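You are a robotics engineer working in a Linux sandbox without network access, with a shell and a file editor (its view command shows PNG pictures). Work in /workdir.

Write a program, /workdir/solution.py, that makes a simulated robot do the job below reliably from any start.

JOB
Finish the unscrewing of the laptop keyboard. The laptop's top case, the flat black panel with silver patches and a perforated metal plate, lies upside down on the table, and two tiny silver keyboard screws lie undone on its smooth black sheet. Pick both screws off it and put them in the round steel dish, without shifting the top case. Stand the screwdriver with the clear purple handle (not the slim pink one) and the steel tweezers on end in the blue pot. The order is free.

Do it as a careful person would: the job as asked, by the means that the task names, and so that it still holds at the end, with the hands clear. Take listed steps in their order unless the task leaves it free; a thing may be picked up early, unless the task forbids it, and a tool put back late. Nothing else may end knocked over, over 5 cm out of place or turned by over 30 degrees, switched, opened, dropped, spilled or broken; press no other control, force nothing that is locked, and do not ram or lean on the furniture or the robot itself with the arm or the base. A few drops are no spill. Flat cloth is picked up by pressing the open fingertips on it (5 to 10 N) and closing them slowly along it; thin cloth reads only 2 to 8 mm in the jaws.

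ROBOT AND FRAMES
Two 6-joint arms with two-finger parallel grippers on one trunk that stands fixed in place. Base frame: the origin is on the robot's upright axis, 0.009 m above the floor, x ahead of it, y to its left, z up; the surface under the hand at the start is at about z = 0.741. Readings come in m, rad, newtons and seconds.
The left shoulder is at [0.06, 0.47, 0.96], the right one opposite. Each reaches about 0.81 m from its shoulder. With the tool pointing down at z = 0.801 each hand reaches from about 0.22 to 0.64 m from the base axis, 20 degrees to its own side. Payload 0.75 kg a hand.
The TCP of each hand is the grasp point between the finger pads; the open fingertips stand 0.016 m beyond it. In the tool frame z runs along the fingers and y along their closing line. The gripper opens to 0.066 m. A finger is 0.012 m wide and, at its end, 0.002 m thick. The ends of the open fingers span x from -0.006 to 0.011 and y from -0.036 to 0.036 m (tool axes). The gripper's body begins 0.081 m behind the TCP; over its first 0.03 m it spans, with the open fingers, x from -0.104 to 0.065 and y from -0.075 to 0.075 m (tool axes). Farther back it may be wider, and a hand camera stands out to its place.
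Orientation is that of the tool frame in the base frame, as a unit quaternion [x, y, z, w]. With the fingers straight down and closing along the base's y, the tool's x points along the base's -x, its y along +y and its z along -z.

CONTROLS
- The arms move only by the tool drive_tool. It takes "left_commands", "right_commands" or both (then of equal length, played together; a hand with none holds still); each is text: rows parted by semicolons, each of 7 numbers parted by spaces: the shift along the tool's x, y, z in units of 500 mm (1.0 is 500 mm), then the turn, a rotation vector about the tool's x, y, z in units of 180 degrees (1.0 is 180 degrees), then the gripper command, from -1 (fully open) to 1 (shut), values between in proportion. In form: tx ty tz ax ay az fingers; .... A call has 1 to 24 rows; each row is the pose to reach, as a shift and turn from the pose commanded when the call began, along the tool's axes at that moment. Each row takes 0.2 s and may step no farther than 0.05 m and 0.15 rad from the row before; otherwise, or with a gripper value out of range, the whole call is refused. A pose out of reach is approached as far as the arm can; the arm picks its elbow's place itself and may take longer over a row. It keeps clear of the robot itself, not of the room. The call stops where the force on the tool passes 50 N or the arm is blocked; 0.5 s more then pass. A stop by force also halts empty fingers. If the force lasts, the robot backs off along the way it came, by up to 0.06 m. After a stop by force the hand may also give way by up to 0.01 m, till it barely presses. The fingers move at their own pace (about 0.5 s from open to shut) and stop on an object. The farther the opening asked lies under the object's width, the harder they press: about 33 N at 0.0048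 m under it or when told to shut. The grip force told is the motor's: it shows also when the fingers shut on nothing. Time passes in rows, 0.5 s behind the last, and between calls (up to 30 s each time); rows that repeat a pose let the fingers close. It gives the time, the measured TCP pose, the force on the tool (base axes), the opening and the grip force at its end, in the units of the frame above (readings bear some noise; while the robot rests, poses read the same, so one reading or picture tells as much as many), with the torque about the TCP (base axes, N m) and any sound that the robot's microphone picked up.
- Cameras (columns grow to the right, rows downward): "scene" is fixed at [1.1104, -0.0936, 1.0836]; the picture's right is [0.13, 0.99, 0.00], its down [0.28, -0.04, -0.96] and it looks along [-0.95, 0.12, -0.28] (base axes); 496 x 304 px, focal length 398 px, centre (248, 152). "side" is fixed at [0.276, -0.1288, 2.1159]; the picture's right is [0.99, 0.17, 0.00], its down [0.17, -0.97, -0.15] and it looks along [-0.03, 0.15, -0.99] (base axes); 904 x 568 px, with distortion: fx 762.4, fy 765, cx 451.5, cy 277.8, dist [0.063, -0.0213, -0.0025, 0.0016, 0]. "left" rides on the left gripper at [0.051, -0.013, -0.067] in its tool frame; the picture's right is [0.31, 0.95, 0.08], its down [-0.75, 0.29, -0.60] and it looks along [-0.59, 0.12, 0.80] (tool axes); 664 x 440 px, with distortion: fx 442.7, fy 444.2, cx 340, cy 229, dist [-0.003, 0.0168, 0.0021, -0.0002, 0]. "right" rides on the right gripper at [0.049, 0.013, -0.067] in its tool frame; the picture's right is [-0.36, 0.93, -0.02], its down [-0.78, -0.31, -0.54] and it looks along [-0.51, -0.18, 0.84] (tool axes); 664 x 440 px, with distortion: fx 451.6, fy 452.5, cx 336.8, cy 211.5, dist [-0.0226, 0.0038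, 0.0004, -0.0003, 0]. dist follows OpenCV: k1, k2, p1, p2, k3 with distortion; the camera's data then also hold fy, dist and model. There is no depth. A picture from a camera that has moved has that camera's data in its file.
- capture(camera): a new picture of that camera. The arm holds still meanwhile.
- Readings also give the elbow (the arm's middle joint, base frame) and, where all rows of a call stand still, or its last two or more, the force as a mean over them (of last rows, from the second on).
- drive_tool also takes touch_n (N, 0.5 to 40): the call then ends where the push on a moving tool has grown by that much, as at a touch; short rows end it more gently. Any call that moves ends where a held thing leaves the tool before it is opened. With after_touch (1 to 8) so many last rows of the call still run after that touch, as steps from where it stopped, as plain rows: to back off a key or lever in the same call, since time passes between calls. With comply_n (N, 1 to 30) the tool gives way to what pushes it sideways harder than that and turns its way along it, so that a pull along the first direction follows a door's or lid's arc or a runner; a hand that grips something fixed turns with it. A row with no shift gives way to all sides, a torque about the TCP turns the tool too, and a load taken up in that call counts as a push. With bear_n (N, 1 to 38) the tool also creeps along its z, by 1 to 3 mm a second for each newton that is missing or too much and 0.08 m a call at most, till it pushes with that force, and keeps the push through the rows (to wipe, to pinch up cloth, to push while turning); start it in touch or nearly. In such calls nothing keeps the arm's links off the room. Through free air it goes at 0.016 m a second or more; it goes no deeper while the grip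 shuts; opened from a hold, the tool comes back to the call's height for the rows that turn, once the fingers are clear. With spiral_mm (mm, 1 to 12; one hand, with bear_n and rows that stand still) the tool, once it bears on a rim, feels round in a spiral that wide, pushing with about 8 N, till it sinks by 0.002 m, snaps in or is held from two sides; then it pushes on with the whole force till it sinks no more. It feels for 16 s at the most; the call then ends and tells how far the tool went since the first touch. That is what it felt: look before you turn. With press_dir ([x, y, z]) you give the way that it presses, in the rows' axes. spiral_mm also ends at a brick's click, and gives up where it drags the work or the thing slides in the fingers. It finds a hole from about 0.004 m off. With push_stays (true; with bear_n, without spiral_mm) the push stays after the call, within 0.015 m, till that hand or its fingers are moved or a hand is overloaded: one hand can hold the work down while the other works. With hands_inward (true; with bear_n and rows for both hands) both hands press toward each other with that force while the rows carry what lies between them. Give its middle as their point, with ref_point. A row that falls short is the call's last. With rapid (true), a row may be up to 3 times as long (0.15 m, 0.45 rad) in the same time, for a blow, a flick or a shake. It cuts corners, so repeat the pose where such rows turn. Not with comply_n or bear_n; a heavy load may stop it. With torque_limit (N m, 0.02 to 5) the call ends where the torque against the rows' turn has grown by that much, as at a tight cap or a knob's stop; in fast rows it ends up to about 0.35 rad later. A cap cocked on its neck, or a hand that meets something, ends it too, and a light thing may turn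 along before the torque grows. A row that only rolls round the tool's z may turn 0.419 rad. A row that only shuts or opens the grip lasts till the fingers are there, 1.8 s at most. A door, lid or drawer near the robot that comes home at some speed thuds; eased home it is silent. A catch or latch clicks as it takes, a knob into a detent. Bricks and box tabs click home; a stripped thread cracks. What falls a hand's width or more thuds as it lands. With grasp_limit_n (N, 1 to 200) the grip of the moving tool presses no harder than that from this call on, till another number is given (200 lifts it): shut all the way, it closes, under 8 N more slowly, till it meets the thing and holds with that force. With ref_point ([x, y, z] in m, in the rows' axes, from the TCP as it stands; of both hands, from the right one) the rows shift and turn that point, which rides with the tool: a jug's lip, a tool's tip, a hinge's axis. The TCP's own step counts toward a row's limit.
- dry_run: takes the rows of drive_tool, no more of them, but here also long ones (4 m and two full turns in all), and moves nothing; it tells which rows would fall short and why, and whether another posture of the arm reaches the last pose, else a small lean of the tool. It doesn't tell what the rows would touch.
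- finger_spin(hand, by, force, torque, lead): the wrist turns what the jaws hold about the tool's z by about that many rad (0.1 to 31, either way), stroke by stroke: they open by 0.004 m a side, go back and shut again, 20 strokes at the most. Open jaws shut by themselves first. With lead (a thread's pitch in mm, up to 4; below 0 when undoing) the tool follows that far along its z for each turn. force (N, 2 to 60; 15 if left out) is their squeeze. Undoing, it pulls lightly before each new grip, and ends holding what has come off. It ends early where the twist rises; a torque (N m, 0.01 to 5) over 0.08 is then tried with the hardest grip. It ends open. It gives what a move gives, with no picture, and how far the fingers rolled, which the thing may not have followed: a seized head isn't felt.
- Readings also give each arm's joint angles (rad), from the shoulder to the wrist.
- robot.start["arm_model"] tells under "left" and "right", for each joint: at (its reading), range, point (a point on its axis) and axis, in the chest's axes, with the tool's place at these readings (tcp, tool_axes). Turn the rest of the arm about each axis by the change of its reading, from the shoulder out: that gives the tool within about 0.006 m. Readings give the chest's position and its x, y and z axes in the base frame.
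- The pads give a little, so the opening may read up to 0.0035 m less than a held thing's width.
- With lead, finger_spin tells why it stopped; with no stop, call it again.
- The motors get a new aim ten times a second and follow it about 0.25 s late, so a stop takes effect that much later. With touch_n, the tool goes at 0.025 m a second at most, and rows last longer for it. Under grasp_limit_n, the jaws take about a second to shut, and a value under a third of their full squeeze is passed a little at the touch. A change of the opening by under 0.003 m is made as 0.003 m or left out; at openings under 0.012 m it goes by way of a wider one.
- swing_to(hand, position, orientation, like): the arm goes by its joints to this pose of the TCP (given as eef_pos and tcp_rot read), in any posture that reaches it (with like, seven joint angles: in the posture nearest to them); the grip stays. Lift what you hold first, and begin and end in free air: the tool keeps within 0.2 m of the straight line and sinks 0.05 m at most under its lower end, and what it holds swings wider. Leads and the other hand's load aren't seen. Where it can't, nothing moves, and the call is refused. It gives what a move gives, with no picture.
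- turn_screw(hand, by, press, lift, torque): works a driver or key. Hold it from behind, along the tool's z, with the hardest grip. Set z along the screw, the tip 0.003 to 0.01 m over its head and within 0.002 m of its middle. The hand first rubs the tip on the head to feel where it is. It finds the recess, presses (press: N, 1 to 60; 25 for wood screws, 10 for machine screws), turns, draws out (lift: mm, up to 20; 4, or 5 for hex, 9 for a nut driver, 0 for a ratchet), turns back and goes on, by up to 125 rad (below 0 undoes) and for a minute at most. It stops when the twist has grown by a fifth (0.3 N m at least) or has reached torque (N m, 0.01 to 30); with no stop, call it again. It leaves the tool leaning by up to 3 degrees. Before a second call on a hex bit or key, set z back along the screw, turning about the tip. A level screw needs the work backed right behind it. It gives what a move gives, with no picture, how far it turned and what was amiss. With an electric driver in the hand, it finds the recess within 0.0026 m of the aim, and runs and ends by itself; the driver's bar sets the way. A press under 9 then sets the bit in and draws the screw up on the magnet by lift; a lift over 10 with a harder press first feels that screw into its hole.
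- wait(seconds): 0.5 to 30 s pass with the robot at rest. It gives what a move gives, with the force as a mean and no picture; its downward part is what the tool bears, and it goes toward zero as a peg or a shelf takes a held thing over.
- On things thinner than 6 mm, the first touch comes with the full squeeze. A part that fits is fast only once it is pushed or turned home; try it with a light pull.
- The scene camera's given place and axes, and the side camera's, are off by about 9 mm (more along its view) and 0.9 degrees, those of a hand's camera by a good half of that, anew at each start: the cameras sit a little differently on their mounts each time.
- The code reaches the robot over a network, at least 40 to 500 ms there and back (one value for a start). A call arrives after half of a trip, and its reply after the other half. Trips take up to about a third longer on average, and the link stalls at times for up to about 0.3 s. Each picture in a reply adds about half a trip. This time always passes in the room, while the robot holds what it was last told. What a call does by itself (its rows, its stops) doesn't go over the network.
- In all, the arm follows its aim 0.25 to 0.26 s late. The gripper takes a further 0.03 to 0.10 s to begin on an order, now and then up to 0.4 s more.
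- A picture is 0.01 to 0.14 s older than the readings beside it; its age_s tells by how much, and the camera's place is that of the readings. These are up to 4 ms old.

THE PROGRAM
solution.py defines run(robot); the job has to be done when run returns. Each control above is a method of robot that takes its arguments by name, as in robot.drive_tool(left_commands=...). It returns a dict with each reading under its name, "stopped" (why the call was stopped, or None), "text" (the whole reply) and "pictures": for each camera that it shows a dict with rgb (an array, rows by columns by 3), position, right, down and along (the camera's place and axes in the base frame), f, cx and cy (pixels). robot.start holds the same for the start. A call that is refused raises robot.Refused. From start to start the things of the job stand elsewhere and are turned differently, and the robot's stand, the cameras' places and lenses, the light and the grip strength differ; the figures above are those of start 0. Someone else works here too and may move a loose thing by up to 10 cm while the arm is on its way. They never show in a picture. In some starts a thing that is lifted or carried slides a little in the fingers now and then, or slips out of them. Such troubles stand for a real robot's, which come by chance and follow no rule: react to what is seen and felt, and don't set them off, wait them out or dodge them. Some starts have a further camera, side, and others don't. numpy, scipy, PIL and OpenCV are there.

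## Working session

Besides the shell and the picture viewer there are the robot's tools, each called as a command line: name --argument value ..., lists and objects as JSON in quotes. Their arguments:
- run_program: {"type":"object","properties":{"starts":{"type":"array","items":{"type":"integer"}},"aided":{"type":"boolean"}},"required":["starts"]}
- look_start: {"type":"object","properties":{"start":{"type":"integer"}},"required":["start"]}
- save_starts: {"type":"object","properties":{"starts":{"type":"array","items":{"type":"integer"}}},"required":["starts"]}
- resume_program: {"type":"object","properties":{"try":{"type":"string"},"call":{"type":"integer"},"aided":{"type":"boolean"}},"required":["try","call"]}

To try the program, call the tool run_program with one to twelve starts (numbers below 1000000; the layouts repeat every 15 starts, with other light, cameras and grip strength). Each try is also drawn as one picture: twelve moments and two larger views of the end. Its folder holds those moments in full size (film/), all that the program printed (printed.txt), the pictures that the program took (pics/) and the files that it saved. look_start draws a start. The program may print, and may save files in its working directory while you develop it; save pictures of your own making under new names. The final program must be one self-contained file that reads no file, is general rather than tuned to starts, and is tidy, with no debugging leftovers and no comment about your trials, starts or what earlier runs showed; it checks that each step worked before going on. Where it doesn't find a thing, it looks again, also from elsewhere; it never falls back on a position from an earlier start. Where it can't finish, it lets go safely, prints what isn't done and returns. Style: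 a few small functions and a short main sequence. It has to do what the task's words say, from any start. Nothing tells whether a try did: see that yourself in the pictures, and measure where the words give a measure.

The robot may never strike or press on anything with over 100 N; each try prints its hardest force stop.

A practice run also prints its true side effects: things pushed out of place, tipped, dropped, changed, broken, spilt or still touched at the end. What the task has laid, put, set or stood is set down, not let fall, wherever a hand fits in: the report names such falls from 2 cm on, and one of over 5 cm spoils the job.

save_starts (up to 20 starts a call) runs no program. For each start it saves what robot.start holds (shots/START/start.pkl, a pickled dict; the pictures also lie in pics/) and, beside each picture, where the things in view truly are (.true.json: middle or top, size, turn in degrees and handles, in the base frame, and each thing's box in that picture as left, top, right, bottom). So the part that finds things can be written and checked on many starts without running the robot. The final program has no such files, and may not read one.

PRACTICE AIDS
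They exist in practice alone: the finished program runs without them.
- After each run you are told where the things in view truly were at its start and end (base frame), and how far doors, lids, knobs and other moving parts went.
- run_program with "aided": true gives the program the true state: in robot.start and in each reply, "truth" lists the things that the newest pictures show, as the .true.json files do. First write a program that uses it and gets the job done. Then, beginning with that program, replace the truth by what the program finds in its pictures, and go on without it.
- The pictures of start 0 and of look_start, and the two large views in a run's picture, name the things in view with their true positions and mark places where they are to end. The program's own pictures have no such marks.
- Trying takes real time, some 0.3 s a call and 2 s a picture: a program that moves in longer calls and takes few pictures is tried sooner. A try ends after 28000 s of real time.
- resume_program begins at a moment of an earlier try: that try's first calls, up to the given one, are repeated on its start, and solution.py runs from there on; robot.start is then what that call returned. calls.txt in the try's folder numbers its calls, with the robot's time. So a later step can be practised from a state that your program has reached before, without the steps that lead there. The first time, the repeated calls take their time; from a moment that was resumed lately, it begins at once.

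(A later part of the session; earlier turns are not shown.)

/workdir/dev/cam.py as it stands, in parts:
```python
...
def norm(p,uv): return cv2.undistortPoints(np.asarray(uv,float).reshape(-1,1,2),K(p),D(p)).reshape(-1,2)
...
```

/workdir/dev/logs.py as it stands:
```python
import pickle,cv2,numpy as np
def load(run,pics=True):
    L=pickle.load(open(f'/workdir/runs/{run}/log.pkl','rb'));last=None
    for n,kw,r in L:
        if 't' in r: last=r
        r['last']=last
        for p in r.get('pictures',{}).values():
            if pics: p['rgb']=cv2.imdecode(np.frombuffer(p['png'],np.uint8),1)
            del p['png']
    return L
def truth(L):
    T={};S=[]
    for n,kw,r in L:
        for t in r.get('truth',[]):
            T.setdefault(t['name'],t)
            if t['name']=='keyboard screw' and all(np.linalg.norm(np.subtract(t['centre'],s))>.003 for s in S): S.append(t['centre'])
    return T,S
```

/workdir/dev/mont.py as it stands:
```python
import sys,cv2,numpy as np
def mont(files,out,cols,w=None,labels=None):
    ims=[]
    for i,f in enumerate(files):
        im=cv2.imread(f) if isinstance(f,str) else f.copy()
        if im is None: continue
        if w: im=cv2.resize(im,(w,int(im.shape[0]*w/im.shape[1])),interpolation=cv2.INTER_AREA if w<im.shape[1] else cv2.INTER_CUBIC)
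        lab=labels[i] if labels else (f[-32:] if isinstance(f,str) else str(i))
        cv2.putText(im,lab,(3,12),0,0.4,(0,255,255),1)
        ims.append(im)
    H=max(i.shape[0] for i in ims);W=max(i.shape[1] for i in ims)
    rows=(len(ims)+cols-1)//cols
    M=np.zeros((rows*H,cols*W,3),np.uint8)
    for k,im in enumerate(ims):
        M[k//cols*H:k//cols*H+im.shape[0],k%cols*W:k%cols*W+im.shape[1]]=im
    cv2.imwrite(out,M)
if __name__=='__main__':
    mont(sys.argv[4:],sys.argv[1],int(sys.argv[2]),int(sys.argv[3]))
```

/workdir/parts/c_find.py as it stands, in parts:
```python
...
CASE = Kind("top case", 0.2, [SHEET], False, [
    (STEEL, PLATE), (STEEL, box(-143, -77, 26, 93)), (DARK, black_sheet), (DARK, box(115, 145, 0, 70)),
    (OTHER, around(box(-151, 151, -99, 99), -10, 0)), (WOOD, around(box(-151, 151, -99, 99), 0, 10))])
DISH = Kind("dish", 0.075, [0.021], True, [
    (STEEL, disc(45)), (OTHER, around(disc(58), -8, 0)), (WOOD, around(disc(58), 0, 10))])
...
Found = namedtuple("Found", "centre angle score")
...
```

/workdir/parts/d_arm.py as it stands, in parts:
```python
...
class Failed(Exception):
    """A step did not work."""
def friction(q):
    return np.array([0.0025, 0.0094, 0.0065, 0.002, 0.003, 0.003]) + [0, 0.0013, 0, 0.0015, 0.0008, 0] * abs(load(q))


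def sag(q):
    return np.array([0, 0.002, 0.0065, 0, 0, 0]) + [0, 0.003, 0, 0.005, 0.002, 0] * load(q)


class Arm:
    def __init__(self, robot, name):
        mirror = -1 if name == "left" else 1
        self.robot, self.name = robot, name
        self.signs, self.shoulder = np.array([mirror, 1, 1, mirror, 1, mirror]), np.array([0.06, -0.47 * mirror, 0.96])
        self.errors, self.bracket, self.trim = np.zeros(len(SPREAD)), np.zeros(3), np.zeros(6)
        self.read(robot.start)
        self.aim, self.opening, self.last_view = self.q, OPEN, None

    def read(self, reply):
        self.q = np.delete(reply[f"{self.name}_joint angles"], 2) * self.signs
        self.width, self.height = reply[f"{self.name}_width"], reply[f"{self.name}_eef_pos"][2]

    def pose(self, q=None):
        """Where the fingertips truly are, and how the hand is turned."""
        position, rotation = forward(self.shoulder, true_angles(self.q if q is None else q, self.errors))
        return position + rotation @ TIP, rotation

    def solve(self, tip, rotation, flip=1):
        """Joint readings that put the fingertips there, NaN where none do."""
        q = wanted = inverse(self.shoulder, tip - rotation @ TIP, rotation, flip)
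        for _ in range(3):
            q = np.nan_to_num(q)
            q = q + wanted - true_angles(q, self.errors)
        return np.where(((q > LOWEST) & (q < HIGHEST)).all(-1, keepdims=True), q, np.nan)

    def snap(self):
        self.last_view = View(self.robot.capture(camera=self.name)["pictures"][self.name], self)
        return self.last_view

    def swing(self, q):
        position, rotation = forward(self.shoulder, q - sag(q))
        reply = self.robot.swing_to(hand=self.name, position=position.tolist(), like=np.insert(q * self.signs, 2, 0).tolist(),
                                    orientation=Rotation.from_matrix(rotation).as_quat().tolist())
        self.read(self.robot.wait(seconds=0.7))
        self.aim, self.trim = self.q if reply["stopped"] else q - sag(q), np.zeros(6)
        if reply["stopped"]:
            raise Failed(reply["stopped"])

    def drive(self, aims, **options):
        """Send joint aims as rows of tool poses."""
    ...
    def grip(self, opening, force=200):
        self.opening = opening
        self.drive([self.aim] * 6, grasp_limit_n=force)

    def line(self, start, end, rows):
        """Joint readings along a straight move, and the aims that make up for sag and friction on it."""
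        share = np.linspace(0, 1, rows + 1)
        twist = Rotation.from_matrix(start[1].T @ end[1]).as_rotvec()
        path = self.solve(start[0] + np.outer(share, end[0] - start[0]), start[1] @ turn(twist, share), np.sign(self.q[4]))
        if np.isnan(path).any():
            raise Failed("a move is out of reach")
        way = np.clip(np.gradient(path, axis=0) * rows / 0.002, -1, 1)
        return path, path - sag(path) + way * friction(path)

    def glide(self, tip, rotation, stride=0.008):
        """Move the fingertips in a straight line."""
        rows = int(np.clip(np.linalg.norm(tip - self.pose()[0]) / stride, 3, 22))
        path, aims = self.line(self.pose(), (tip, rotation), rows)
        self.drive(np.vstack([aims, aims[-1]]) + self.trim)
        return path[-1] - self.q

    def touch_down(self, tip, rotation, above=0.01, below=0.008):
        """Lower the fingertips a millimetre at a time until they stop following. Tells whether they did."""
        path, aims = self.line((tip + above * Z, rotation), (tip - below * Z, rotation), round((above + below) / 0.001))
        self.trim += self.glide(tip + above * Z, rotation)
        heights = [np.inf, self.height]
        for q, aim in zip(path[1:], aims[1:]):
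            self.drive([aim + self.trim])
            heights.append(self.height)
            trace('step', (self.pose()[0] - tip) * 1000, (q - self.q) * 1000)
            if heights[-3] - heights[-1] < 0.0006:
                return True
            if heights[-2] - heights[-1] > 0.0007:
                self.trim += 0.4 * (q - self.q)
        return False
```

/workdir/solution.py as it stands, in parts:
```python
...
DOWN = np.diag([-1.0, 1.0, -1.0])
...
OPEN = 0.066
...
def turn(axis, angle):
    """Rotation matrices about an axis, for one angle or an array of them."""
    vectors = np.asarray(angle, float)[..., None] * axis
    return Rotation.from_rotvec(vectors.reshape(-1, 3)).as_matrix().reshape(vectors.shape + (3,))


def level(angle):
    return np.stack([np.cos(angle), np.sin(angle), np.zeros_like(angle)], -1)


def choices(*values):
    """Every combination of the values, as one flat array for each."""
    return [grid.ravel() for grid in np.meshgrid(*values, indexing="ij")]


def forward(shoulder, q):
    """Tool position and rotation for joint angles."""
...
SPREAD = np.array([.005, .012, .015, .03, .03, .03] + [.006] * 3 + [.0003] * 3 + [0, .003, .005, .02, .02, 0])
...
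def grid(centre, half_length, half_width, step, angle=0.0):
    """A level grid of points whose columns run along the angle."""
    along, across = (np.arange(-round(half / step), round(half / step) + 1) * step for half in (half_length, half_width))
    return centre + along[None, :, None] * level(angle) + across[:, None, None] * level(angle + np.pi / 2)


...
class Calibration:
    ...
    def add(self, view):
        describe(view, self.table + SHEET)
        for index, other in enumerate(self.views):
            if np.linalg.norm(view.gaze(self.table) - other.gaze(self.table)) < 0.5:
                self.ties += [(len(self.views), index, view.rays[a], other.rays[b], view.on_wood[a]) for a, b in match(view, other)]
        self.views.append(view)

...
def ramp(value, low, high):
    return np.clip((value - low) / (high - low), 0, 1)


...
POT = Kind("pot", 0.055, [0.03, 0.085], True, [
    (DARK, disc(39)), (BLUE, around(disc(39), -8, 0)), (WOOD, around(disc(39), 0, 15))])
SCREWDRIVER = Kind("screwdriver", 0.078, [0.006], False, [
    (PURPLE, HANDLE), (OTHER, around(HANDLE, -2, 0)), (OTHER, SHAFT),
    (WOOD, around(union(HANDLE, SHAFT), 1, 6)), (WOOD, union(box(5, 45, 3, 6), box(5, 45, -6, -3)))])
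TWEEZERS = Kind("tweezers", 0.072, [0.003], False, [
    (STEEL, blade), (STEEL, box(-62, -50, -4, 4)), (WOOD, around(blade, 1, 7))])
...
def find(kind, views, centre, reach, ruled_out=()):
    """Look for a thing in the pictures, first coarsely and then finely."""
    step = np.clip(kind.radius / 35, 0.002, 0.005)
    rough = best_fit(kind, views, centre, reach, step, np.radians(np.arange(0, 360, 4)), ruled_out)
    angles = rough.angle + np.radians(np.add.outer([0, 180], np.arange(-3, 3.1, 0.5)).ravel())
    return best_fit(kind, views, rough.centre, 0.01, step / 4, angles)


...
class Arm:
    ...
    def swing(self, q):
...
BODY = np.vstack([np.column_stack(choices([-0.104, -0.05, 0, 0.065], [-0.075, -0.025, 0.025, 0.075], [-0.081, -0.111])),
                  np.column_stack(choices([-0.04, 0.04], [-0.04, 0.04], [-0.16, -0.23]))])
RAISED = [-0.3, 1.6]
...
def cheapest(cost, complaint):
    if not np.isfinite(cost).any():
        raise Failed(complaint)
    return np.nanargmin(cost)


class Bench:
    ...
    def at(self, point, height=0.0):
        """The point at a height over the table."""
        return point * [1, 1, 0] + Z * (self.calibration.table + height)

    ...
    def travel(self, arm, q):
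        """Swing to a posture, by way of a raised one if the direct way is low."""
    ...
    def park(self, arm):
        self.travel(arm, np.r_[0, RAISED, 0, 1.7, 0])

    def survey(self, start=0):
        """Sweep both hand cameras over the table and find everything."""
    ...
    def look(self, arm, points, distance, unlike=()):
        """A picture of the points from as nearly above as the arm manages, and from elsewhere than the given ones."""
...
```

View /workdir/v/a.png

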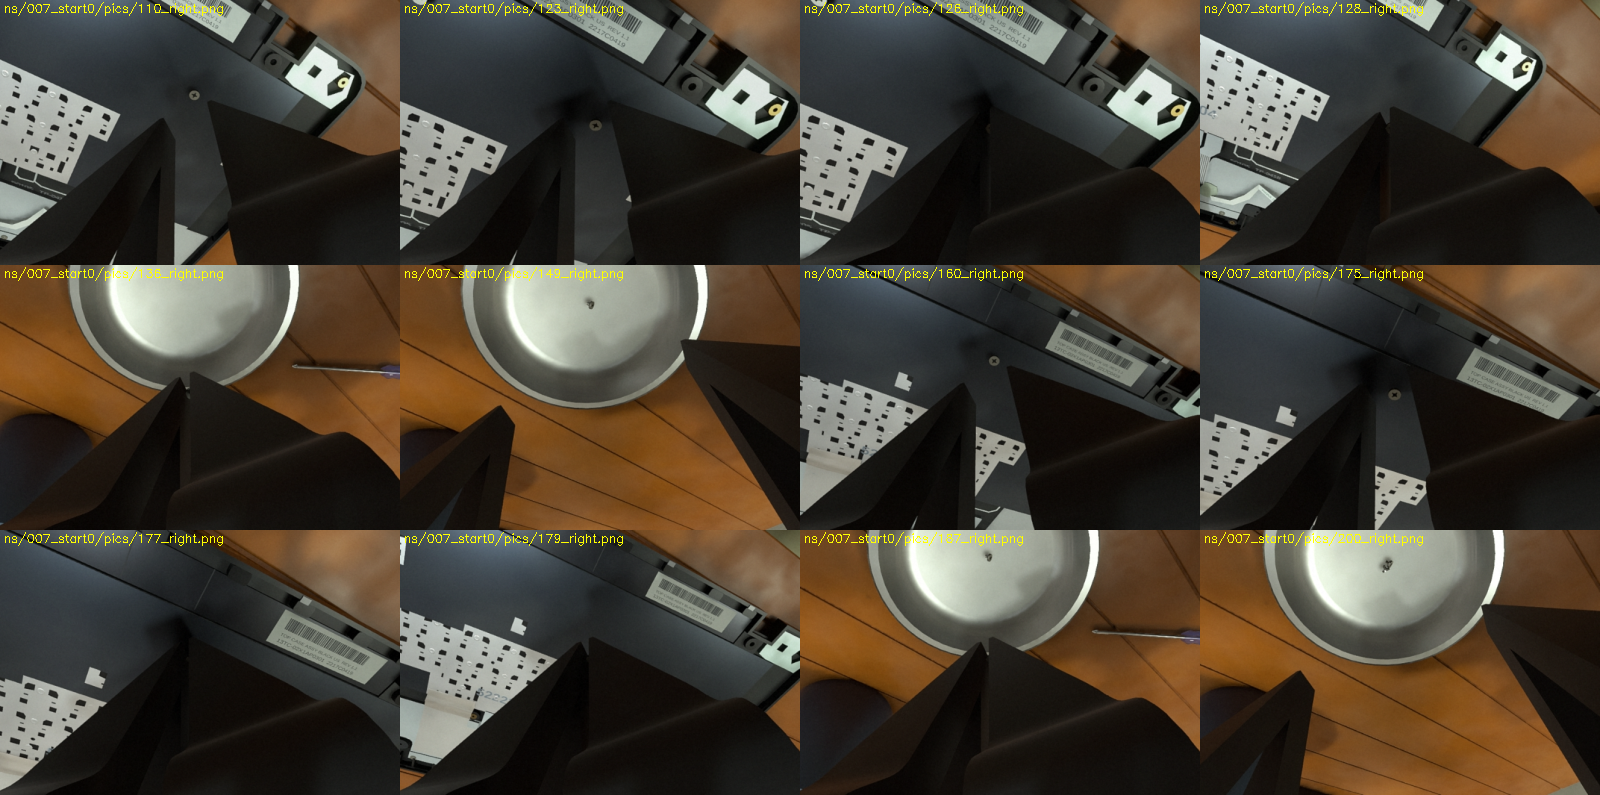

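```bash
cd /workdir && (cd dev; python - <<'EOF'
import logs
for n,kw,r in logs.load('007_start0',False):
    if n=='capture' and r['last']['t']>175:
        print(r['last']['t'],[t['centre'] for t in r['truth'] if t['name']=='laptop top case'])
EOF
)
python - <<'EOF'
s=open('parts/d_arm.py').read()
s=s[:s.index('    def line(')]+'''    def glide(self, tip, rotation, stride=0.008):
        """Move the fingertips in a straight line, with aims that make up for the joints' sag and friction."""
        start, facing = self.pose()
        share = np.linspace(0, 1, int(np.clip(np.linalg.norm(tip - start) / stride, 4, 21)))
        twist = Rotation.from_matrix(facing.T @ rotation).as_rotvec()
        path = self.solve(start + np.outer(share, tip - start), facing @ turn(twist, share), np.sign(self.q[4]))
        if np.isnan(path).any():
            raise Failed("a move is out of reach")
        aims = path - sag(path) + friction(path) * np.clip(np.gradient(path, share, axis=0) / 0.002, -1, 1)
        self.drive([*aims, aims[-1], aims[-1]])

    def line_up(self, tip):
        """Trim waist and wrist until the shoulder alone would bring the fingertips to the place."""
        joints = np.eye(6)[[0, 1, 4]]
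        for _ in range(8):
            here = self.pose()[0]
            slopes = (self.pose(self.q + 0.001 * joints)[0] - here) / 0.001
            change = np.linalg.lstsq(slopes.T, tip - here, rcond=0.05)[0] * [1, 0, 1]
            if np.linalg.norm(change @ slopes) < 0.0008:
                break
            self.drive([self.aim + np.clip(0.8 * change, -0.03, 0.03) @ joints])
        trace('line_up', _, change @ slopes * 1000)

    def per_metre(self):
        """The turn of the shoulder that lowers the fingertips by a metre, at their present reach."""
        return np.eye(6)[1] / np.linalg.norm((self.pose()[0] - self.shoulder)[:2])

    def hover(self, tip, rotation, height):
        self.glide(*self.pose(self.solve(tip, rotation) - height * self.per_metre()))
        self.line_up(tip)

    def touch_down(self, lowest):
        """Lower the shoulder in small steps until the fingertips stop following it."""
        heights = [self.height]
        while len(heights) < 4 or heights[-4] - heights[-1] > 0.0008 or (self.aim + sag(self.q) - self.q - friction(self.q))[1] < 0.004:
            if self.pose()[0][2] < lowest:
                raise Failed("the fingertips met nothing")
            self.drive([self.aim + [0, 0.0035, 0, 0, 0, 0]])
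            heights.append(self.height)
        trace('touch', np.diff(heights) * 1000, (self.aim + sag(self.q) - self.q - friction(self.q))[1] * 1000)

    def lift(self, height):
        """Rise by the shoulder alone, which drags nothing along."""
        free = self.q - sag(self.q) - friction(self.q) - height * self.per_metre()
        self.drive(np.linspace(self.aim, np.where(np.arange(6) == 1, free, self.aim), 8)[1:])
'''
s=s.replace("self.errors, self.bracket, self.trim = np.zeros(len(SPREAD)), np.zeros(3), np.zeros(6)","self.errors, self.bracket = np.zeros(len(SPREAD)), np.zeros(3)")
s=s.replace('''self.aim, self.trim = self.q if reply["stopped"] else q - sag(q), np.zeros(6)''','''self.aim = self.q if reply["stopped"] else q - sag(q)''')
open('parts/d_arm.py','w').write(s)
EOF
cat > parts/g_tools.py <<'EOF'


# ---------------------------------------------------------------- the screwdriver and the tweezers

FLANKS = np.vstack([np.column_stack(choices([-x, x], [-y, 0, y], [z]))
                    for x, y, z in ((0.007, 0.012, 0.016), (0.014, 0.025, -0.014), (0.022, 0.04, -0.045))])
Grasp = namedtuple("Grasp", "tip rotation in_hand hanging cost")


def strain(q):
    """A cost of postures that grows toward a straight elbow or wrist."""
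    return ramp(q[..., 2], 0.8, 0.3)**2 + 0.05 * abs(q[..., [3, 5]]).sum(-1) + np.where((q[..., 2] > 0.3) & (abs(q[..., 4]) > 0.2), 0, np.inf)


def grasps(bench, arm, found, half_length, holds):
    """Ways to take a lying tool near one of its ends."""
    hold, pitch, roll, side = choices(holds, np.radians(np.arange(-30, 41, 10)), np.radians([0, -8, 8, -16, 16, -24, 24]), [0, np.pi])
    in_hand = turn(X, roll) @ turn(Y, -pitch) @ turn(Z, side) @ DOWN
    rotation = turn(Z, found.angle + np.pi * (hold > 0)) @ in_hand
    tip = bench.at(found.centre) + np.outer(hold, level(found.angle)) + np.outer(0.005 * (abs(pitch) + abs(roll)), Z)
    cost = strain(arm.solve(tip, rotation)) + strain(arm.solve(tip + 0.05 * Z, rotation)) + pitch**2 + 10 * abs(roll) + PREF(pitch, roll, side)
    good = np.isfinite(cost) & (bench.room(tip, rotation) > 0.006)
    return Grasp(tip[good], rotation[good], in_hand[good], half_length + abs(hold[good]), cost[good])


def insertion(bench, arm, in_hand, hanging):
    """The best pose of the hand that stands a held tool on the pot's floor, and its cost."""
    heading, toward, lean, flip = choices(np.radians(np.arange(0, 360, 10)), np.radians(np.arange(0, 360, 45)), [0.15, 0.3], [1, -1])
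    up = level(toward) * np.sin(lean)[:, None] + np.outer(np.cos(lean), Z)
    rotation = turn(Z, toward) @ turn(Y, lean) @ turn(Z, heading - toward) @ turn(Y, np.pi / 2) @ in_hand
    tip = bench.at(bench.things[POT.name].centre - 0.04 * up, 0.007) + hanging * up
    low, high = (arm.solve(tip + Z * rise, rotation, flip) for rise in (0, 0.11))
    room = bench.room(tip, rotation, np.vstack([BODY, FLANKS]))
    cost = strain(low) + strain(high) + 0.5 * abs(high - low).max(1)**2 + 2 * ramp(room, 0.02, 0) + np.where(room > 0.004, 0, np.inf)
    best = np.argmin(np.nan_to_num(cost, nan=np.inf, posinf=np.inf))
    return cost[best], tip[best], rotation[best], high[best], up[best]
EOF
cat > dev/x2.py <<'EOF'

def trace(*a): print('%.0f' % REC.t, *[np.round(x, 2) if isinstance(x, (np.ndarray, float)) else x for x in a])
def tr(n): t = REC.T[n]; return '%s %s yaw %s tilt %s z %s' % (n[-8:], t['centre'], t.get('yaw'), t.get('tilt'), t.get('foot_top_z'))
def PREF(pitch, roll, side): return 0
def run(robot):
    B = Bench(robot); B.survey()
    for kind, name, half, holds, op in ((TWEEZERS, 'steel tweezers', .0625, [.036], .02), (SCREWDRIVER, 'clear purple screwdriver', .0675, [-.042], .028)):
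        f = B.things[kind.name]; arm = min(B.arms, key=lambda a: np.linalg.norm(a.shoulder - f.centre)); p = B.things[POT.name]
        v = B.look(arm, grid(B.at(p.centre, .085), .05, .05, .025).reshape(-1, 3), .25); B.calibration.add(v); B.calibration.solve(); B.things[POT.name] = p = find(POT, [v], B.at(p.centre), .1); trace(p)
        v = B.look(arm, grid(B.at(f.centre), .08, .02, .02, f.angle).reshape(-1, 3), .26); B.calibration.add(v); B.calibration.solve(); f = find(kind, [v], B.at(f.centre), .1); trace(f)
        G = grasps(B, arm, f, half, holds); I = [insertion(B, arm, a, b) for a, b in zip(G.in_hand, G.hanging)]
        i = cheapest(G.cost + [x[0] for x in I], 'no plan'); tip, R = G.tip[i], G.rotation[i]; trace('plan', len(G.cost), G.cost[i], I[i][0], G.in_hand[i][:, 2], G.in_hand[i][:, 0], I[i][2][:, 2], I[i][3], I[i][4])
        B.travel(arm, arm.solve(tip + .05 * Z, R)); arm.grip(op); arm.hover(tip, R, .016); arm.snap(); arm.touch_down(tip[2] - .01); trace('at', (arm.pose()[0] - tip) * 1000); arm.snap()
        arm.grip(0, 15); trace('width', arm.width * 1000); arm.lift(.04); arm.snap(); trace('width', arm.width * 1000, tr(name))
        _, tip, R, high, up = I[i]; B.travel(arm, high); arm.snap(); robot.capture(camera='scene'); trace('over', arm.width * 1000, tr(name))
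        arm.glide(tip, R); robot.capture(camera='scene'); trace('down', (arm.pose()[0] - tip) * 1000, tr(name))
        arm.grip(.03); robot.capture(camera='scene'); trace('open', tr(name)); arm.glide(tip - .06 * R[:, 2] + .02 * Z, R); arm.lift(.08); arm.grip(OPEN)
        B.look(arm, grid(B.at(p.centre, .085), .05, .05, .025).reshape(-1, 3), .25); trace('end', tr(name), tr('blue tool pot')); B.park(arm)
EOF
cat parts/*.py dev/x2.py dev/wrap.py > solution.py
```

```text
180.3 [[0.343, -0.201, 0.745]]
193.1 [[0.343, -0.201, 0.745]]
195.6 [[0.341, -0.199, 0.745]]
198.9 [[0.341, -0.199, 0.745]]
209.0 [[0.341, -0.199, 0.745]]
225.1 [[0.341, -0.199, 0.745]]
```

run_program --starts '[0,6]' --aided true

```text
start 0: the program ran to its end; ended at 223 s after 168 calls; force stops 0; side effects: driver purple is still touched; picture: runs/008_start0/film.png
truly, at the start (base frame, m): steel screw dish middle [0.303, 0.1, 0.752], turned -54.0 degrees; clear purple screwdriver middle [0.244, 0.242, 0.746], turned -50.0 degrees; blue tool pot middle [0.48, 0.105, 0.784], turned -110.0 degrees; steel tweezers middle [0.521, -0.175, 0.742], turned -3.0 degrees; old laptop keyboard middle [0.336, -0.203, 0.744], turned -84.0 degrees; touchpad ribbon fold middle [0.389, -0.127, 0.751], turned to -0.0 degrees (shut 0.0, open 80.0); keyboard ribbon fold middle [0.415, -0.181, 0.757], turned to -1.6 degrees (shut 0.0, open 80.0); keyboard ribbon end middle [0.43, -0.177, 0.762], turned to -0.0 degrees (shut 0.0, open 80.0); touchpad ribbon end middle [0.4, -0.108, 0.756], turned to -0.0 degrees (shut 0.0, open 80.0); laptop top case middle [0.343, -0.201, 0.745], turned -84.0 degrees; keyboard ribbon root middle [0.405, -0.184, 0.752], turned to -1.8 degrees (shut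 0.0, open 80.0); silver foil tape middle [0.371, -0.22, 0.747], turned to -0.0 degrees (shut 0.0, open 150.0); touchpad ribbon root middle [0.402, -0.152, 0.749], turned to -0.5 degrees (shut 0.0, open 80.0); tweezer leaf middle [0.516, -0.175, 0.746], turned to -0.0 degrees (shut 0.0, open 3.0); right laptop speaker middle [0.579, 0.163, 0.748], turned -91.0 degrees; left laptop speaker middle [0.588, 0.283, 0.748], turned -91.0 degrees
truly, at the end (base frame, m): steel screw dish middle [0.303, 0.1, 0.752], turned -54.0 degrees; clear purple screwdriver middle [0.367, 0.116, 1.302], turned -67.0 degrees; blue tool pot middle [0.48, 0.105, 0.784], turned -110.0 degrees; steel tweezers middle [0.563, -0.225, 0.742], turned -3.0 degrees
truly, parts that move: touchpad ribbon fold turns from 0 (shut) to 80 (open) degrees: -0 at the start, -0 to -0 on the way, -0 at the end; keyboard ribbon fold turns from 0 (shut) to 80 (open) degrees: -1.6 at the start, -1.6 to -1.6 on the way, -1.6 at the end; keyboard ribbon end turns from 0 (shut) to 80 (open) degrees: -0 at the start, -0 to -0 on the way, -0 at the end; touchpad ribbon end turns from 0 (shut) to 80 (open) degrees: -0 at the start, -0 to -0 on the way, -0 at the end; keyboard ribbon root turns from 0 (shut) to 80 (open) degrees: -1.8 at the start, -1.8 to -1.8 on the way, -1.8 at the end; silver foil tape turns from 0 (shut) to 150 (open) degrees: -0 at the start, -0 to -0 on the way, -0 at the end; touchpad ribbon root turns from 0 (shut) to 80 (open) degrees: -0.5 at the start, -0.5 to -0.5 on the way, -0.5 at the end; tweezer leaf turns from 0 (shut) to 3 (open) degrees: -0 at the start, -0 to -0 on the way, -0 at the end

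start 6: the program ran to its end; ended at 228 s after 174 calls; force stops 0; side effects: none; picture: runs/008_start6/film.png
truly, at the start (base frame, m): steel screw dish middle [0.469, -0.595, 0.769], turned -99.0 degrees; clear purple screwdriver middle [0.726, -0.58, 0.763], turned -21.0 degrees; blue tool pot middle [0.511, -0.768, 0.801], turned 94.0 degrees
truly, at the end (base frame, m): steel screw dish middle [0.469, -0.595, 0.769], turned -99.0 degrees; clear purple screwdriver middle [0.519, -0.761, 0.816], turned -99.0 degrees; blue tool pot middle [0.511, -0.767, 0.801], turned 94.0 degrees
truly, parts that move: silver foil tape turns from 0 (shut) to 150 (open) degrees: -0 at the start, -0 to -0 on the way, -0 at the end; keyboard ribbon root turns from 0 (shut) to 80 (open) degrees: -1.8 at the start, -1.8 to -1.8 on the way, -1.8 at the end; keyboard ribbon fold turns from 0 (shut) to 80 (open) degrees: -1.6 at the start, -1.6 to -1.6 on the way, -1.6 at the end; keyboard ribbon end turns from 0 (shut) to 80 (open) degrees: -0 at the start, -0 to -0 on the way, -0 at the end; touchpad ribbon root turns from 0 (shut) to 80 (open) degrees: -0.5 at the start, -0.5 to -0.5 on the way, -0.5 at the end; touchpad ribbon fold turns from 0 (shut) to 80 (open) degrees: -0 at the start, -0 to -0 on the way, -0 at the end; tweezer leaf turns from 0 (shut) to 3 (open) degrees: -0 at the start, -0 to -0 on the way, -0 at the end; touchpad ribbon end turns from 0 (shut) to 80 (open) degrees: -0 at the start, -0 to -0 on the way, -0 at the end
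```

```bash
cd /workdir && for r in runs/008_*; do grep -v '^ *$' $r/printed.txt | cut -c1-220; echo; done; python dev/mont.py v/a.png 5 330 $(ls runs/008_start0/pics/*.png | tail -20)
```

```text
85 Found(centre=array([0.4804, 0.1035, 0.7399]), angle=0.0, score=0.5634175389035588)
95 Found(centre=array([ 0.5213, -0.1764,  0.7394]), angle=np.float64(6.222098783359785), score=0.837460596867695)
95 plan 46 0.06 0.89 [ 0.  0. -1.] [ 1. -0.  0.] [ 0.63  0.76 -0.15] [ 0.97  0.75  1.35  0.22 -0.4  -0.16] [0.11 0.11 0.99]
104 line_up 1 [-0.43 -0.41 -0.01]
116 touch [-0.2 -3.3 -2.4 -0.5 -2.7 -0.4 -3.6 -2.3 -1.1 -1.4  0.  -0.1  0. ] 6.97
116 at [ 0.14  0.86 -0.86]
119 width 0.0
122 width 0.0 tweezers [0.563, -0.225, 0.742] yaw -3.0 tilt 0 z [0.741, 0.742]
133 over 0.0 tweezers [0.563, -0.225, 0.742] yaw -3.0 tilt 0 z [0.741, 0.742]
138 down [-0.34 -0.65  0.89] tweezers [0.563, -0.225, 0.742] yaw -3.0 tilt 0 z [0.741, 0.742]
140 open tweezers [0.563, -0.225, 0.742] yaw -3.0 tilt 0 z [0.741, 0.742]
159 end tweezers [0.563, -0.225, 0.742] yaw -3.0 tilt 0 z [0.741, 0.742] tool pot [0.48, 0.105, 0.784] yaw -110.0 tilt 0 z [0.741, 0.826]
172 Found(centre=array([0.4809, 0.1035, 0.7406]), angle=0.0, score=0.7128361807082533)
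181 Found(centre=array([0.2443, 0.2412, 0.7406]), angle=np.float64(5.410520681182422), score=0.5003159850151463)
181 plan 18 1.73 0.62 [-0.17 -0.14 -0.98] [ 0.98 -0.02 -0.17] [ 0.74 -0.66 -0.12] [-0.72  0.38  2.05  0.05 -0.73  0.02] [ 0.21 -0.21  0.96]
197 line_up 1 [-0.27  0.12  0.04]
214 touch [-0.7 -0.9 -0.5 -1.7 -0.9 -0.6 -0.5 -1.3 -0.8 -0.5 -1.7 -0.9 -1.  -0.7 -1.3  0.   0.   0. ] 7.91
214 at [-0.12 -1.61  1.68]
217 width 9.9
220 width 9.9 ewdriver [0.264, 0.22, 0.794] yaw -51.0 tilt 7 z [0.778, 0.809]
REFUSED swing_to it found no way there; nothing moved
Traceback (most recent call last):
  File "solution.py", line 674, in run
    try: _run(REC)
         ~~~~^^^^^
  File "solution.py", line 643, in run
    _, tip, R, high, up = I[i]; B.travel(arm, high); arm.snap(); robot.capture(camera='scene'); trace('over', arm.width * 1000, tr(name))
                                ~~~~~~~~^^^^^^^^^^^
  File "solution.py", line 547, in travel
    arm.swing(np.r_[low[0], RAISED, low[3:]])
    ~~~~~~~~~^^^^^^^^^^^^^^^^^^^^^^^^^^^^^^^^
  File "solution.py", line 426, in swing
    reply = self.robot.swing_to(hand=self.name, position=position.tolist(), like=np.insert(q * self.signs, 2, 0).tolist(),
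  File "solution.py", line 663, in f
    try: r = getattr(s._r, n)(**kw)
             ~~~~~~~~~~~~~~~~^^^^^^
Refused: it found no way there; nothing moved

76 Found(centre=array([ 0.5071, -0.7704,  0.7541]), angle=0.0, score=0.7673049214859959)
85 Found(centre=array([ 0.3504, -0.9434,  0.7528]), angle=np.float64(4.39822971502571), score=0.9217781178352541)
85 plan 43 0.1 0.92 [ 0.  0. -1.] [ 1. -0.  0.] [ 0.76 -0.63 -0.15] [-0.53  0.28  2.15  0.26 -0.73 -0.14] [ 0.11 -0.11  0.99]
95 line_up 2 [-0.6   0.13 -0.01]
104 touch [-3.2 -0.2 -0.5 -5.8  0.  -0.9 -3.4 -0.1 -0.5  0.3] 4.34
104 at [-0.6  -0.36  0.55]
106 width 0.0
108 width 0.0 tweezers [0.308, -0.991, 0.759] yaw -108.0 tilt 0 z [0.758, 0.759]
119 over 0.0 tweezers [0.308, -0.991, 0.759] yaw -108.0 tilt 0 z [0.758, 0.759]
124 down [ 0.17 -0.43  0.23] tweezers [0.308, -0.991, 0.759] yaw -108.0 tilt 0 z [0.758, 0.759]
127 open tweezers [0.308, -0.991, 0.759] yaw -108.0 tilt 0 z [0.758, 0.759]
144 end tweezers [0.308, -0.991, 0.759] yaw -108.0 tilt 0 z [0.758, 0.759] tool pot [0.511, -0.768, 0.801] yaw 94.0 tilt 0 z [0.758, 0.843]
156 Found(centre=array([ 0.5071, -0.7704,  0.7528]), angle=0.0, score=0.7890485159535575)
159 Found(centre=array([ 0.7196, -0.5822,  0.7527]), angle=np.float64(5.916666164260778), score=0.3593026750281392)
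159 plan 25 0.16 0.23 [ 0.34  0.   -0.94] [-0.94  0.   -0.34] [-0.41 -0.81 -0.41] [-0.23  0.75  1.05 -1.09  1.69 -1.1 ] [-0.15  0.    0.99]
176 line_up 1 [ 0.06 -0.2   0.03]
186 touch [-1.  -1.9 -1.9 -3.4 -3.3 -2.  -1.1 -2.  -2.9  0.  -0.1  0. ] 14.96
186 at [-0.88 -2.39 -2.44]
189 width 9.9
191 width 9.6 ewdriver [0.734, -0.583, 0.803] yaw -21.0 tilt 1 z [0.794, 0.811]
202 over 9.6 ewdriver [0.501, -0.771, 0.95] yaw -43.0 tilt 92 z [0.882, 1.018]
207 down [ 0.18 -0.02  2.36] ewdriver [0.506, -0.77, 0.833] yaw -43.0 tilt 92 z [0.765, 0.901]
210 open ewdriver [0.519, -0.761, 0.816] yaw -99.0 tilt 112 z [0.756, 0.875]
219 end ewdriver [0.519, -0.761, 0.816] yaw -99.0 tilt 112 z [0.756, 0.875] tool pot [0.511, -0.767, 0.801] yaw 94.0 tilt 0 z [0.758, 0.843]
```

View /workdir/v/a.png

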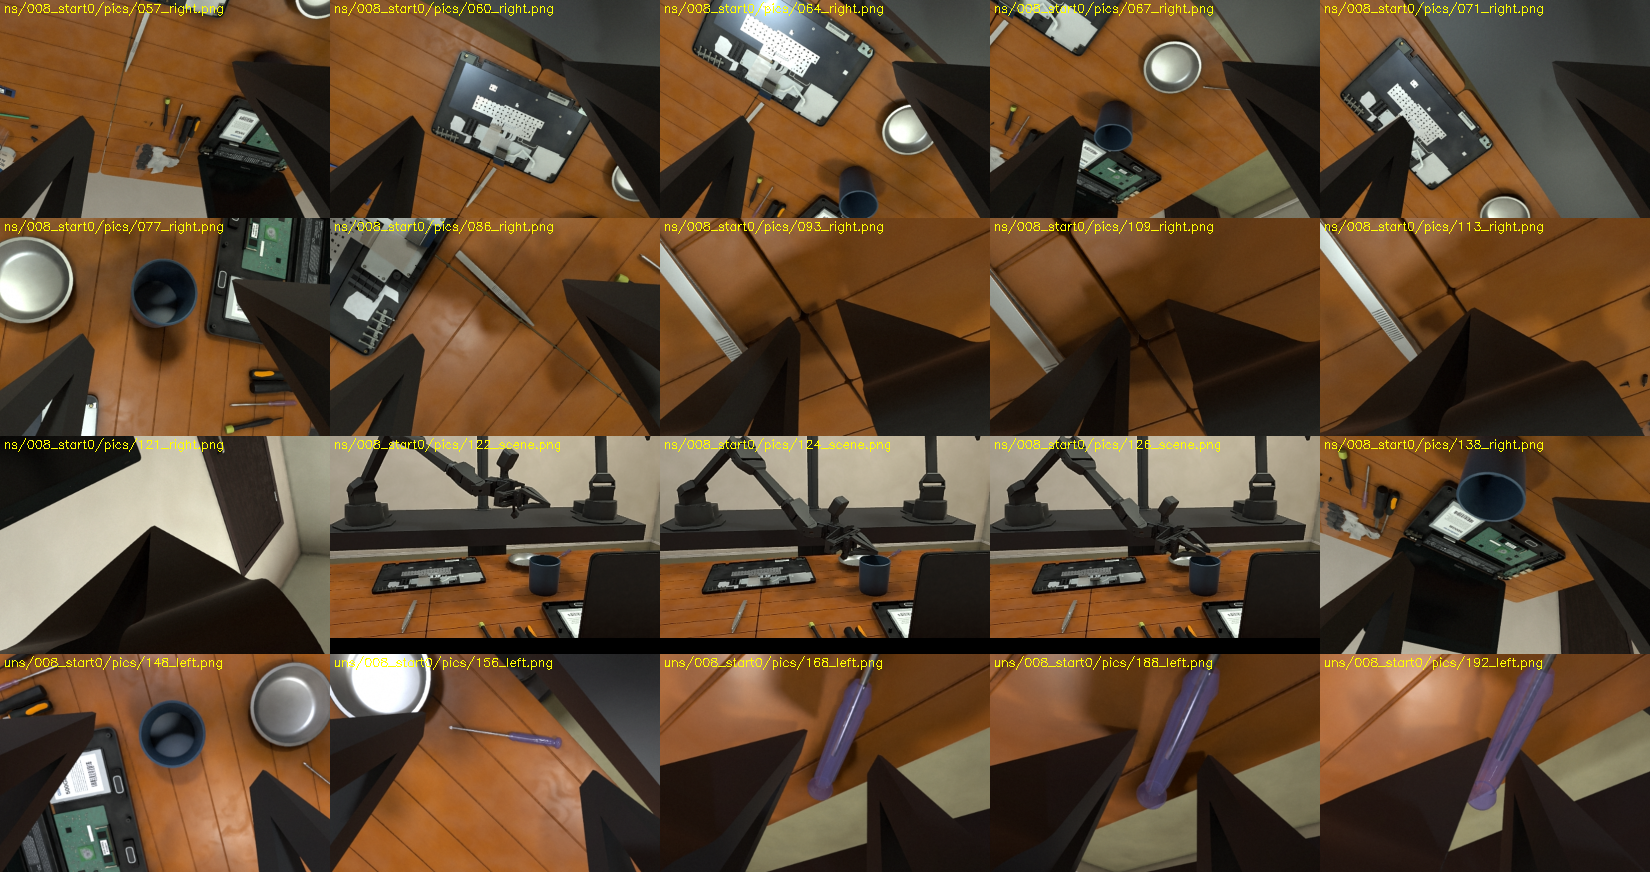

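```bash
cd /workdir && tail -4 runs/008_start0/calls.txt | cut -c1-200; (cd dev; python - <<'EOF'
import logs,numpy as np
L=logs.load('008_start0',False)
for n,kw,r in L[-4:]:
    print(n,np.round(kw.get('like',0),2),r['last']['left_joint angles'],r['last']['left_eef_pos'],r['last']['right_eef_pos'])
print(L[-2][2]['text'][:300])
print([ (j['range']) for j in L[0][2]['arm_model']['left']['joints']] if 'joints' in L[0][2]['arm_model']['left'] else L[0][2]['arm_model']['left'].keys())
EOF
)
cat > dev/x3.py <<'EOF'

def trace(*a): print('%.0f' % REC.t, *[np.round(x, 2) if isinstance(x, (np.ndarray, float)) else x for x in a])
def run(robot):
    B = Bench(robot); a = B.arms[0]; rng = np.random.default_rng(1)
    for b in B.arms: B.park(b)
    for k in range(60):
        q = np.r_[rng.uniform(-1.1, .5), RAISED, rng.uniform(-1.5, 1.5), rng.uniform(-1.1, 2), rng.uniform(-2.9, 2.9)]; q0 = a.q
        P = forward(a.shoulder, np.linspace(q0, q, 30))[0]; d = (P[-1] - P[0]) / np.linalg.norm(P[-1] - P[0])
        info = np.array([min(P[0, 2], P[-1, 2]) - P[:, 2].min(), np.linalg.norm(np.cross(P - P[0], d), axis=1).max(), P[:, 2].max()])
        try:
            a.swing(q)
            if abs(a.q - q).max() > .05 or info[0] > .05 or q[4] < 0: trace('ok', q, abs(a.q - q).max(), info)
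        except robot.Refused: trace('NO', q0, q, info)
EOF
cat parts/*.py dev/x3.py dev/wrap.py > solution.py
```

```text
164 219.5 s drive_tool
165 219.7 s capture
166 221.5 s swing_to
167 222.9 s wait
drive_tool 0 [0.799, 0.182, 0.0, 2.353, 0.185, 0.648, 2.847] [0.2375, 0.2554, 0.7997] [0.3464, -0.4697, 1.1463]
capture 0 [0.799, 0.182, 0.0, 2.353, 0.185, 0.648, 2.847] [0.2375, 0.2554, 0.7997] [0.3464, -0.4697, 1.1463]
swing_to [ 0.8  -0.3   0.    1.6   0.18  0.65  2.85] [0.801, -0.284, 0.0, 1.613, 0.185, 0.646, 2.847] [0.3557, 0.1338, 1.2606] [0.3464, -0.4697, 1.1463]
wait 0 [0.801, -0.284, 0.0, 1.606, 0.185, 0.648, 2.847] [0.3554, 0.1338, 1.2632] [0.3464, -0.4697, 1.1463]
t: 221.5
left_eef_pos: [0.3557, 0.1338, 1.2606]
left_tcp_rot: [0.725, -0.407, 0.51, 0.221]
left_ft_force: [1.8, -3.8, -7.2]
left_ft_torque: [-0.08, -0.19, 0.07]
left_width: 0.0099
left_gripper_force: 14.0
left_joint angles: [0.801, -0.284, 0.0, 1.613, 0.185, 0.646, 2.847]
left_elbow: [0.041, 0.4901,
dict_keys(['at', 'range', 'point', 'axis', 'slides', 'tcp', 'tool_axes'])
```

run_program --starts '[6]' --aided true

```text
start 6: the program ran to its end; ended at 256 s after 123 calls; force stops 0; side effects: none; picture: runs/009_start6/film.png
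truly, at the start (base frame, m): steel screw dish middle [0.469, -0.595, 0.769], turned -99.0 degrees; clear purple screwdriver middle [0.726, -0.58, 0.763], turned -21.0 degrees; blue tool pot middle [0.511, -0.768, 0.801], turned 94.0 degrees
truly, at the end (base frame, m): steel screw dish middle [0.469, -0.595, 0.769], turned -99.0 degrees; clear purple screwdriver middle [0.726, -0.58, 0.763], turned -21.0 degrees; blue tool pot middle [0.511, -0.768, 0.801], turned 94.0 degrees
```

```bash
cd /workdir && for r in runs/009_*; do grep -v '^ *$' $r/printed.txt | grep -v 'found no way' | cut -c1-220; echo; done
```

```text
10 ok [-0.28 -0.3   1.6   1.35 -0.65  2.6 ] 0.01 [0.   0.17 1.42]
23 ok [-0.57 -0.3   1.6   0.87 -0.16 -0.27] 0.01 [0.06 0.13 1.42]
26 ok [-0.89 -0.3   1.6  -0.29 -0.47 -1.38] 0.01 [0.   0.01 1.48]
68 ok [-0.79 -0.3   1.6   0.91 -0.51 -2.43] 0.0 [0.   0.05 1.45]
77 ok [-0.66 -0.3   1.6  -1.48  0.9   1.28] 0.01 [0.08 0.2  1.36]
81 ok [ 0.24 -0.3   1.6  -0.65 -0.43  0.81] 0.01 [0.01 0.14 1.46]
86 ok [ 0.19 -0.3   1.6   1.39 -0.63 -0.1 ] 0.01 [0.   0.05 1.49]
101 ok [-0.04 -0.3   1.6  -0.76  1.28 -1.67] 0.01 [0.06 0.09 1.29]
110 ok [-0.47 -0.3   1.6  -1.48 -0.29 -0.46] 0.02 [0.   0.07 1.4 ]
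126 ok [ 0.49 -0.3   1.6  -0.77 -0.3  -2.48] 0.01 [0.   0.03 1.44]
141 ok [-0.38 -0.3   1.6  -0.4  -0.76 -1.72] 0.01 [0.   0.13 1.51]
145 ok [-0.65 -0.3   1.6  -0.56 -0.13  0.44] 0.0 [0.   0.02 1.51]
156 ok [-0.98 -0.3   1.6  -0.03 -0.44 -2.13] 0.01 [0.01 0.14 1.47]
160 ok [-0.29 -0.3   1.6   0.86 -0.19  1.56] 0.02 [0.   0.02 1.48]
170 ok [-0.63 -0.3   1.6   1.04 -0.71  1.35] 0.01 [0.03 0.22 1.45]
174 ok [-0.8  -0.3   1.6  -0.32 -0.38  1.98] 0.0 [0.   0.03 1.48]
178 NO [-0.48 -0.3   1.61  1.43  0.83  1.12] [-0.27 -0.3   1.6  -0.57  0.13  2.56] [0.05 0.07 1.38]
186 ok [-0.07 -0.3   1.6  -0.36  0.08  0.02] 0.01 [0.06 0.09 1.38]
195 ok [ 0.1  -0.3   1.6  -0.17 -0.45  2.35] 0.01 [0.   0.19 1.48]
208 ok [-0.52 -0.3   1.6   0.78 -1.02 -0.31] 0.01 [0.   0.19 1.49]
212 ok [-0.51 -0.3   1.6  -0.07 -0.7  -1.61] 0.0 [0.   0.02 1.52]
225 ok [ 0.15 -0.3   1.6  -0.75 -0.87  2.68] 0.01 [0.   0.11 1.49]
237 ok [-0.85 -0.3   1.6   1.36 -0.62  0.06] 0.01 [0.01 0.11 1.43]
241 ok [-0.87 -0.3   1.6   0.65 -0.24 -2.12] 0.01 [0.   0.01 1.44]
245 ok [-1.03 -0.3   1.6  -0.98 -0.51  0.21] 0.01 [0.   0.03 1.47]
250 ok [-0.38 -0.3   1.6   1.37  1.86  1.72] 0.01 [0.06 0.18 1.45]
```

```bash
cd /workdir
cat > dev/t4.py <<'EOF'
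from ds import *
import json
def PREF(*a): return 0
def mk(S):
    st=pickle.load(open(f'/workdir/shots/{S}/start.pkl','rb'));T={}
    for f in glob.glob(f'/workdir/shots/{S}/pics/*.true.json'):
        J=json.load(open(f));T.update({t['name']:t for t in (J if isinstance(J,list) else J['things'])})
    B=Bench(NS(start=st));B.calibration.table=T['blue tool pot']['foot_top_z'][0]
    for n,k in {'laptop top case':CASE,'steel screw dish':DISH,'blue tool pot':POT,'clear purple screwdriver':SCREWDRIVER,'steel tweezers':TWEEZERS}.items():
        if n in T: B.things[k.name]=Found(B.at(np.array(T[n]['centre'])),np.radians(T[n]['yaw']),1)
    return B
if __name__=='__main__':
  for S in sorted(map(int,os.listdir('/workdir/shots')),key=lambda s:(s%15,s)):
    B=mk(S);o=[]
    for k,half,holds in((TWEEZERS,.0625,[.036]),(TWEEZERS,.0625,[-.036]),(SCREWDRIVER,.0675,[-.042])):
        if k.name not in B.things: o.append('?');continue
        best=(np.inf,'-',0,0)
        for a in B.arms:
            G=grasps(B,a,B.things[k.name],half,holds)
            for i in np.argsort(G.cost)[:12]:
                c=insertion(B,a,G.in_hand[i],G.hanging[i])[0]+G.cost[i]
                if c<best[0]: best=(c,a.name[0],*np.degrees(np.arcsin(G.in_hand[i][:2,2])))
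        o.append('%4.1f %s p%3.0f r%3.0f |'%best)
    print(S%15,S,*o,'pot r',[round(np.linalg.norm((B.things['pot'].centre-a.shoulder)[:2]).item(),2) for a in B.arms])
EOF
cd dev; python t4.py
```

```text
Traceback (most recent call last):
  File "/workdir/dev/t4.py", line 19, in <module>
    G=grasps(B,a,B.things[k.name],half,holds)
  File "/workdir/parts/g_tools.py", line 21, in grasps
    cost = strain(arm.solve(tip, rotation)) + strain(arm.solve(tip + 0.05 * Z, rotation)) + pitch**2 + 10 * abs(roll) + PREF(pitch, roll, side)
                                                                                                                        ^^^^
NameError: name 'PREF' is not defined
```

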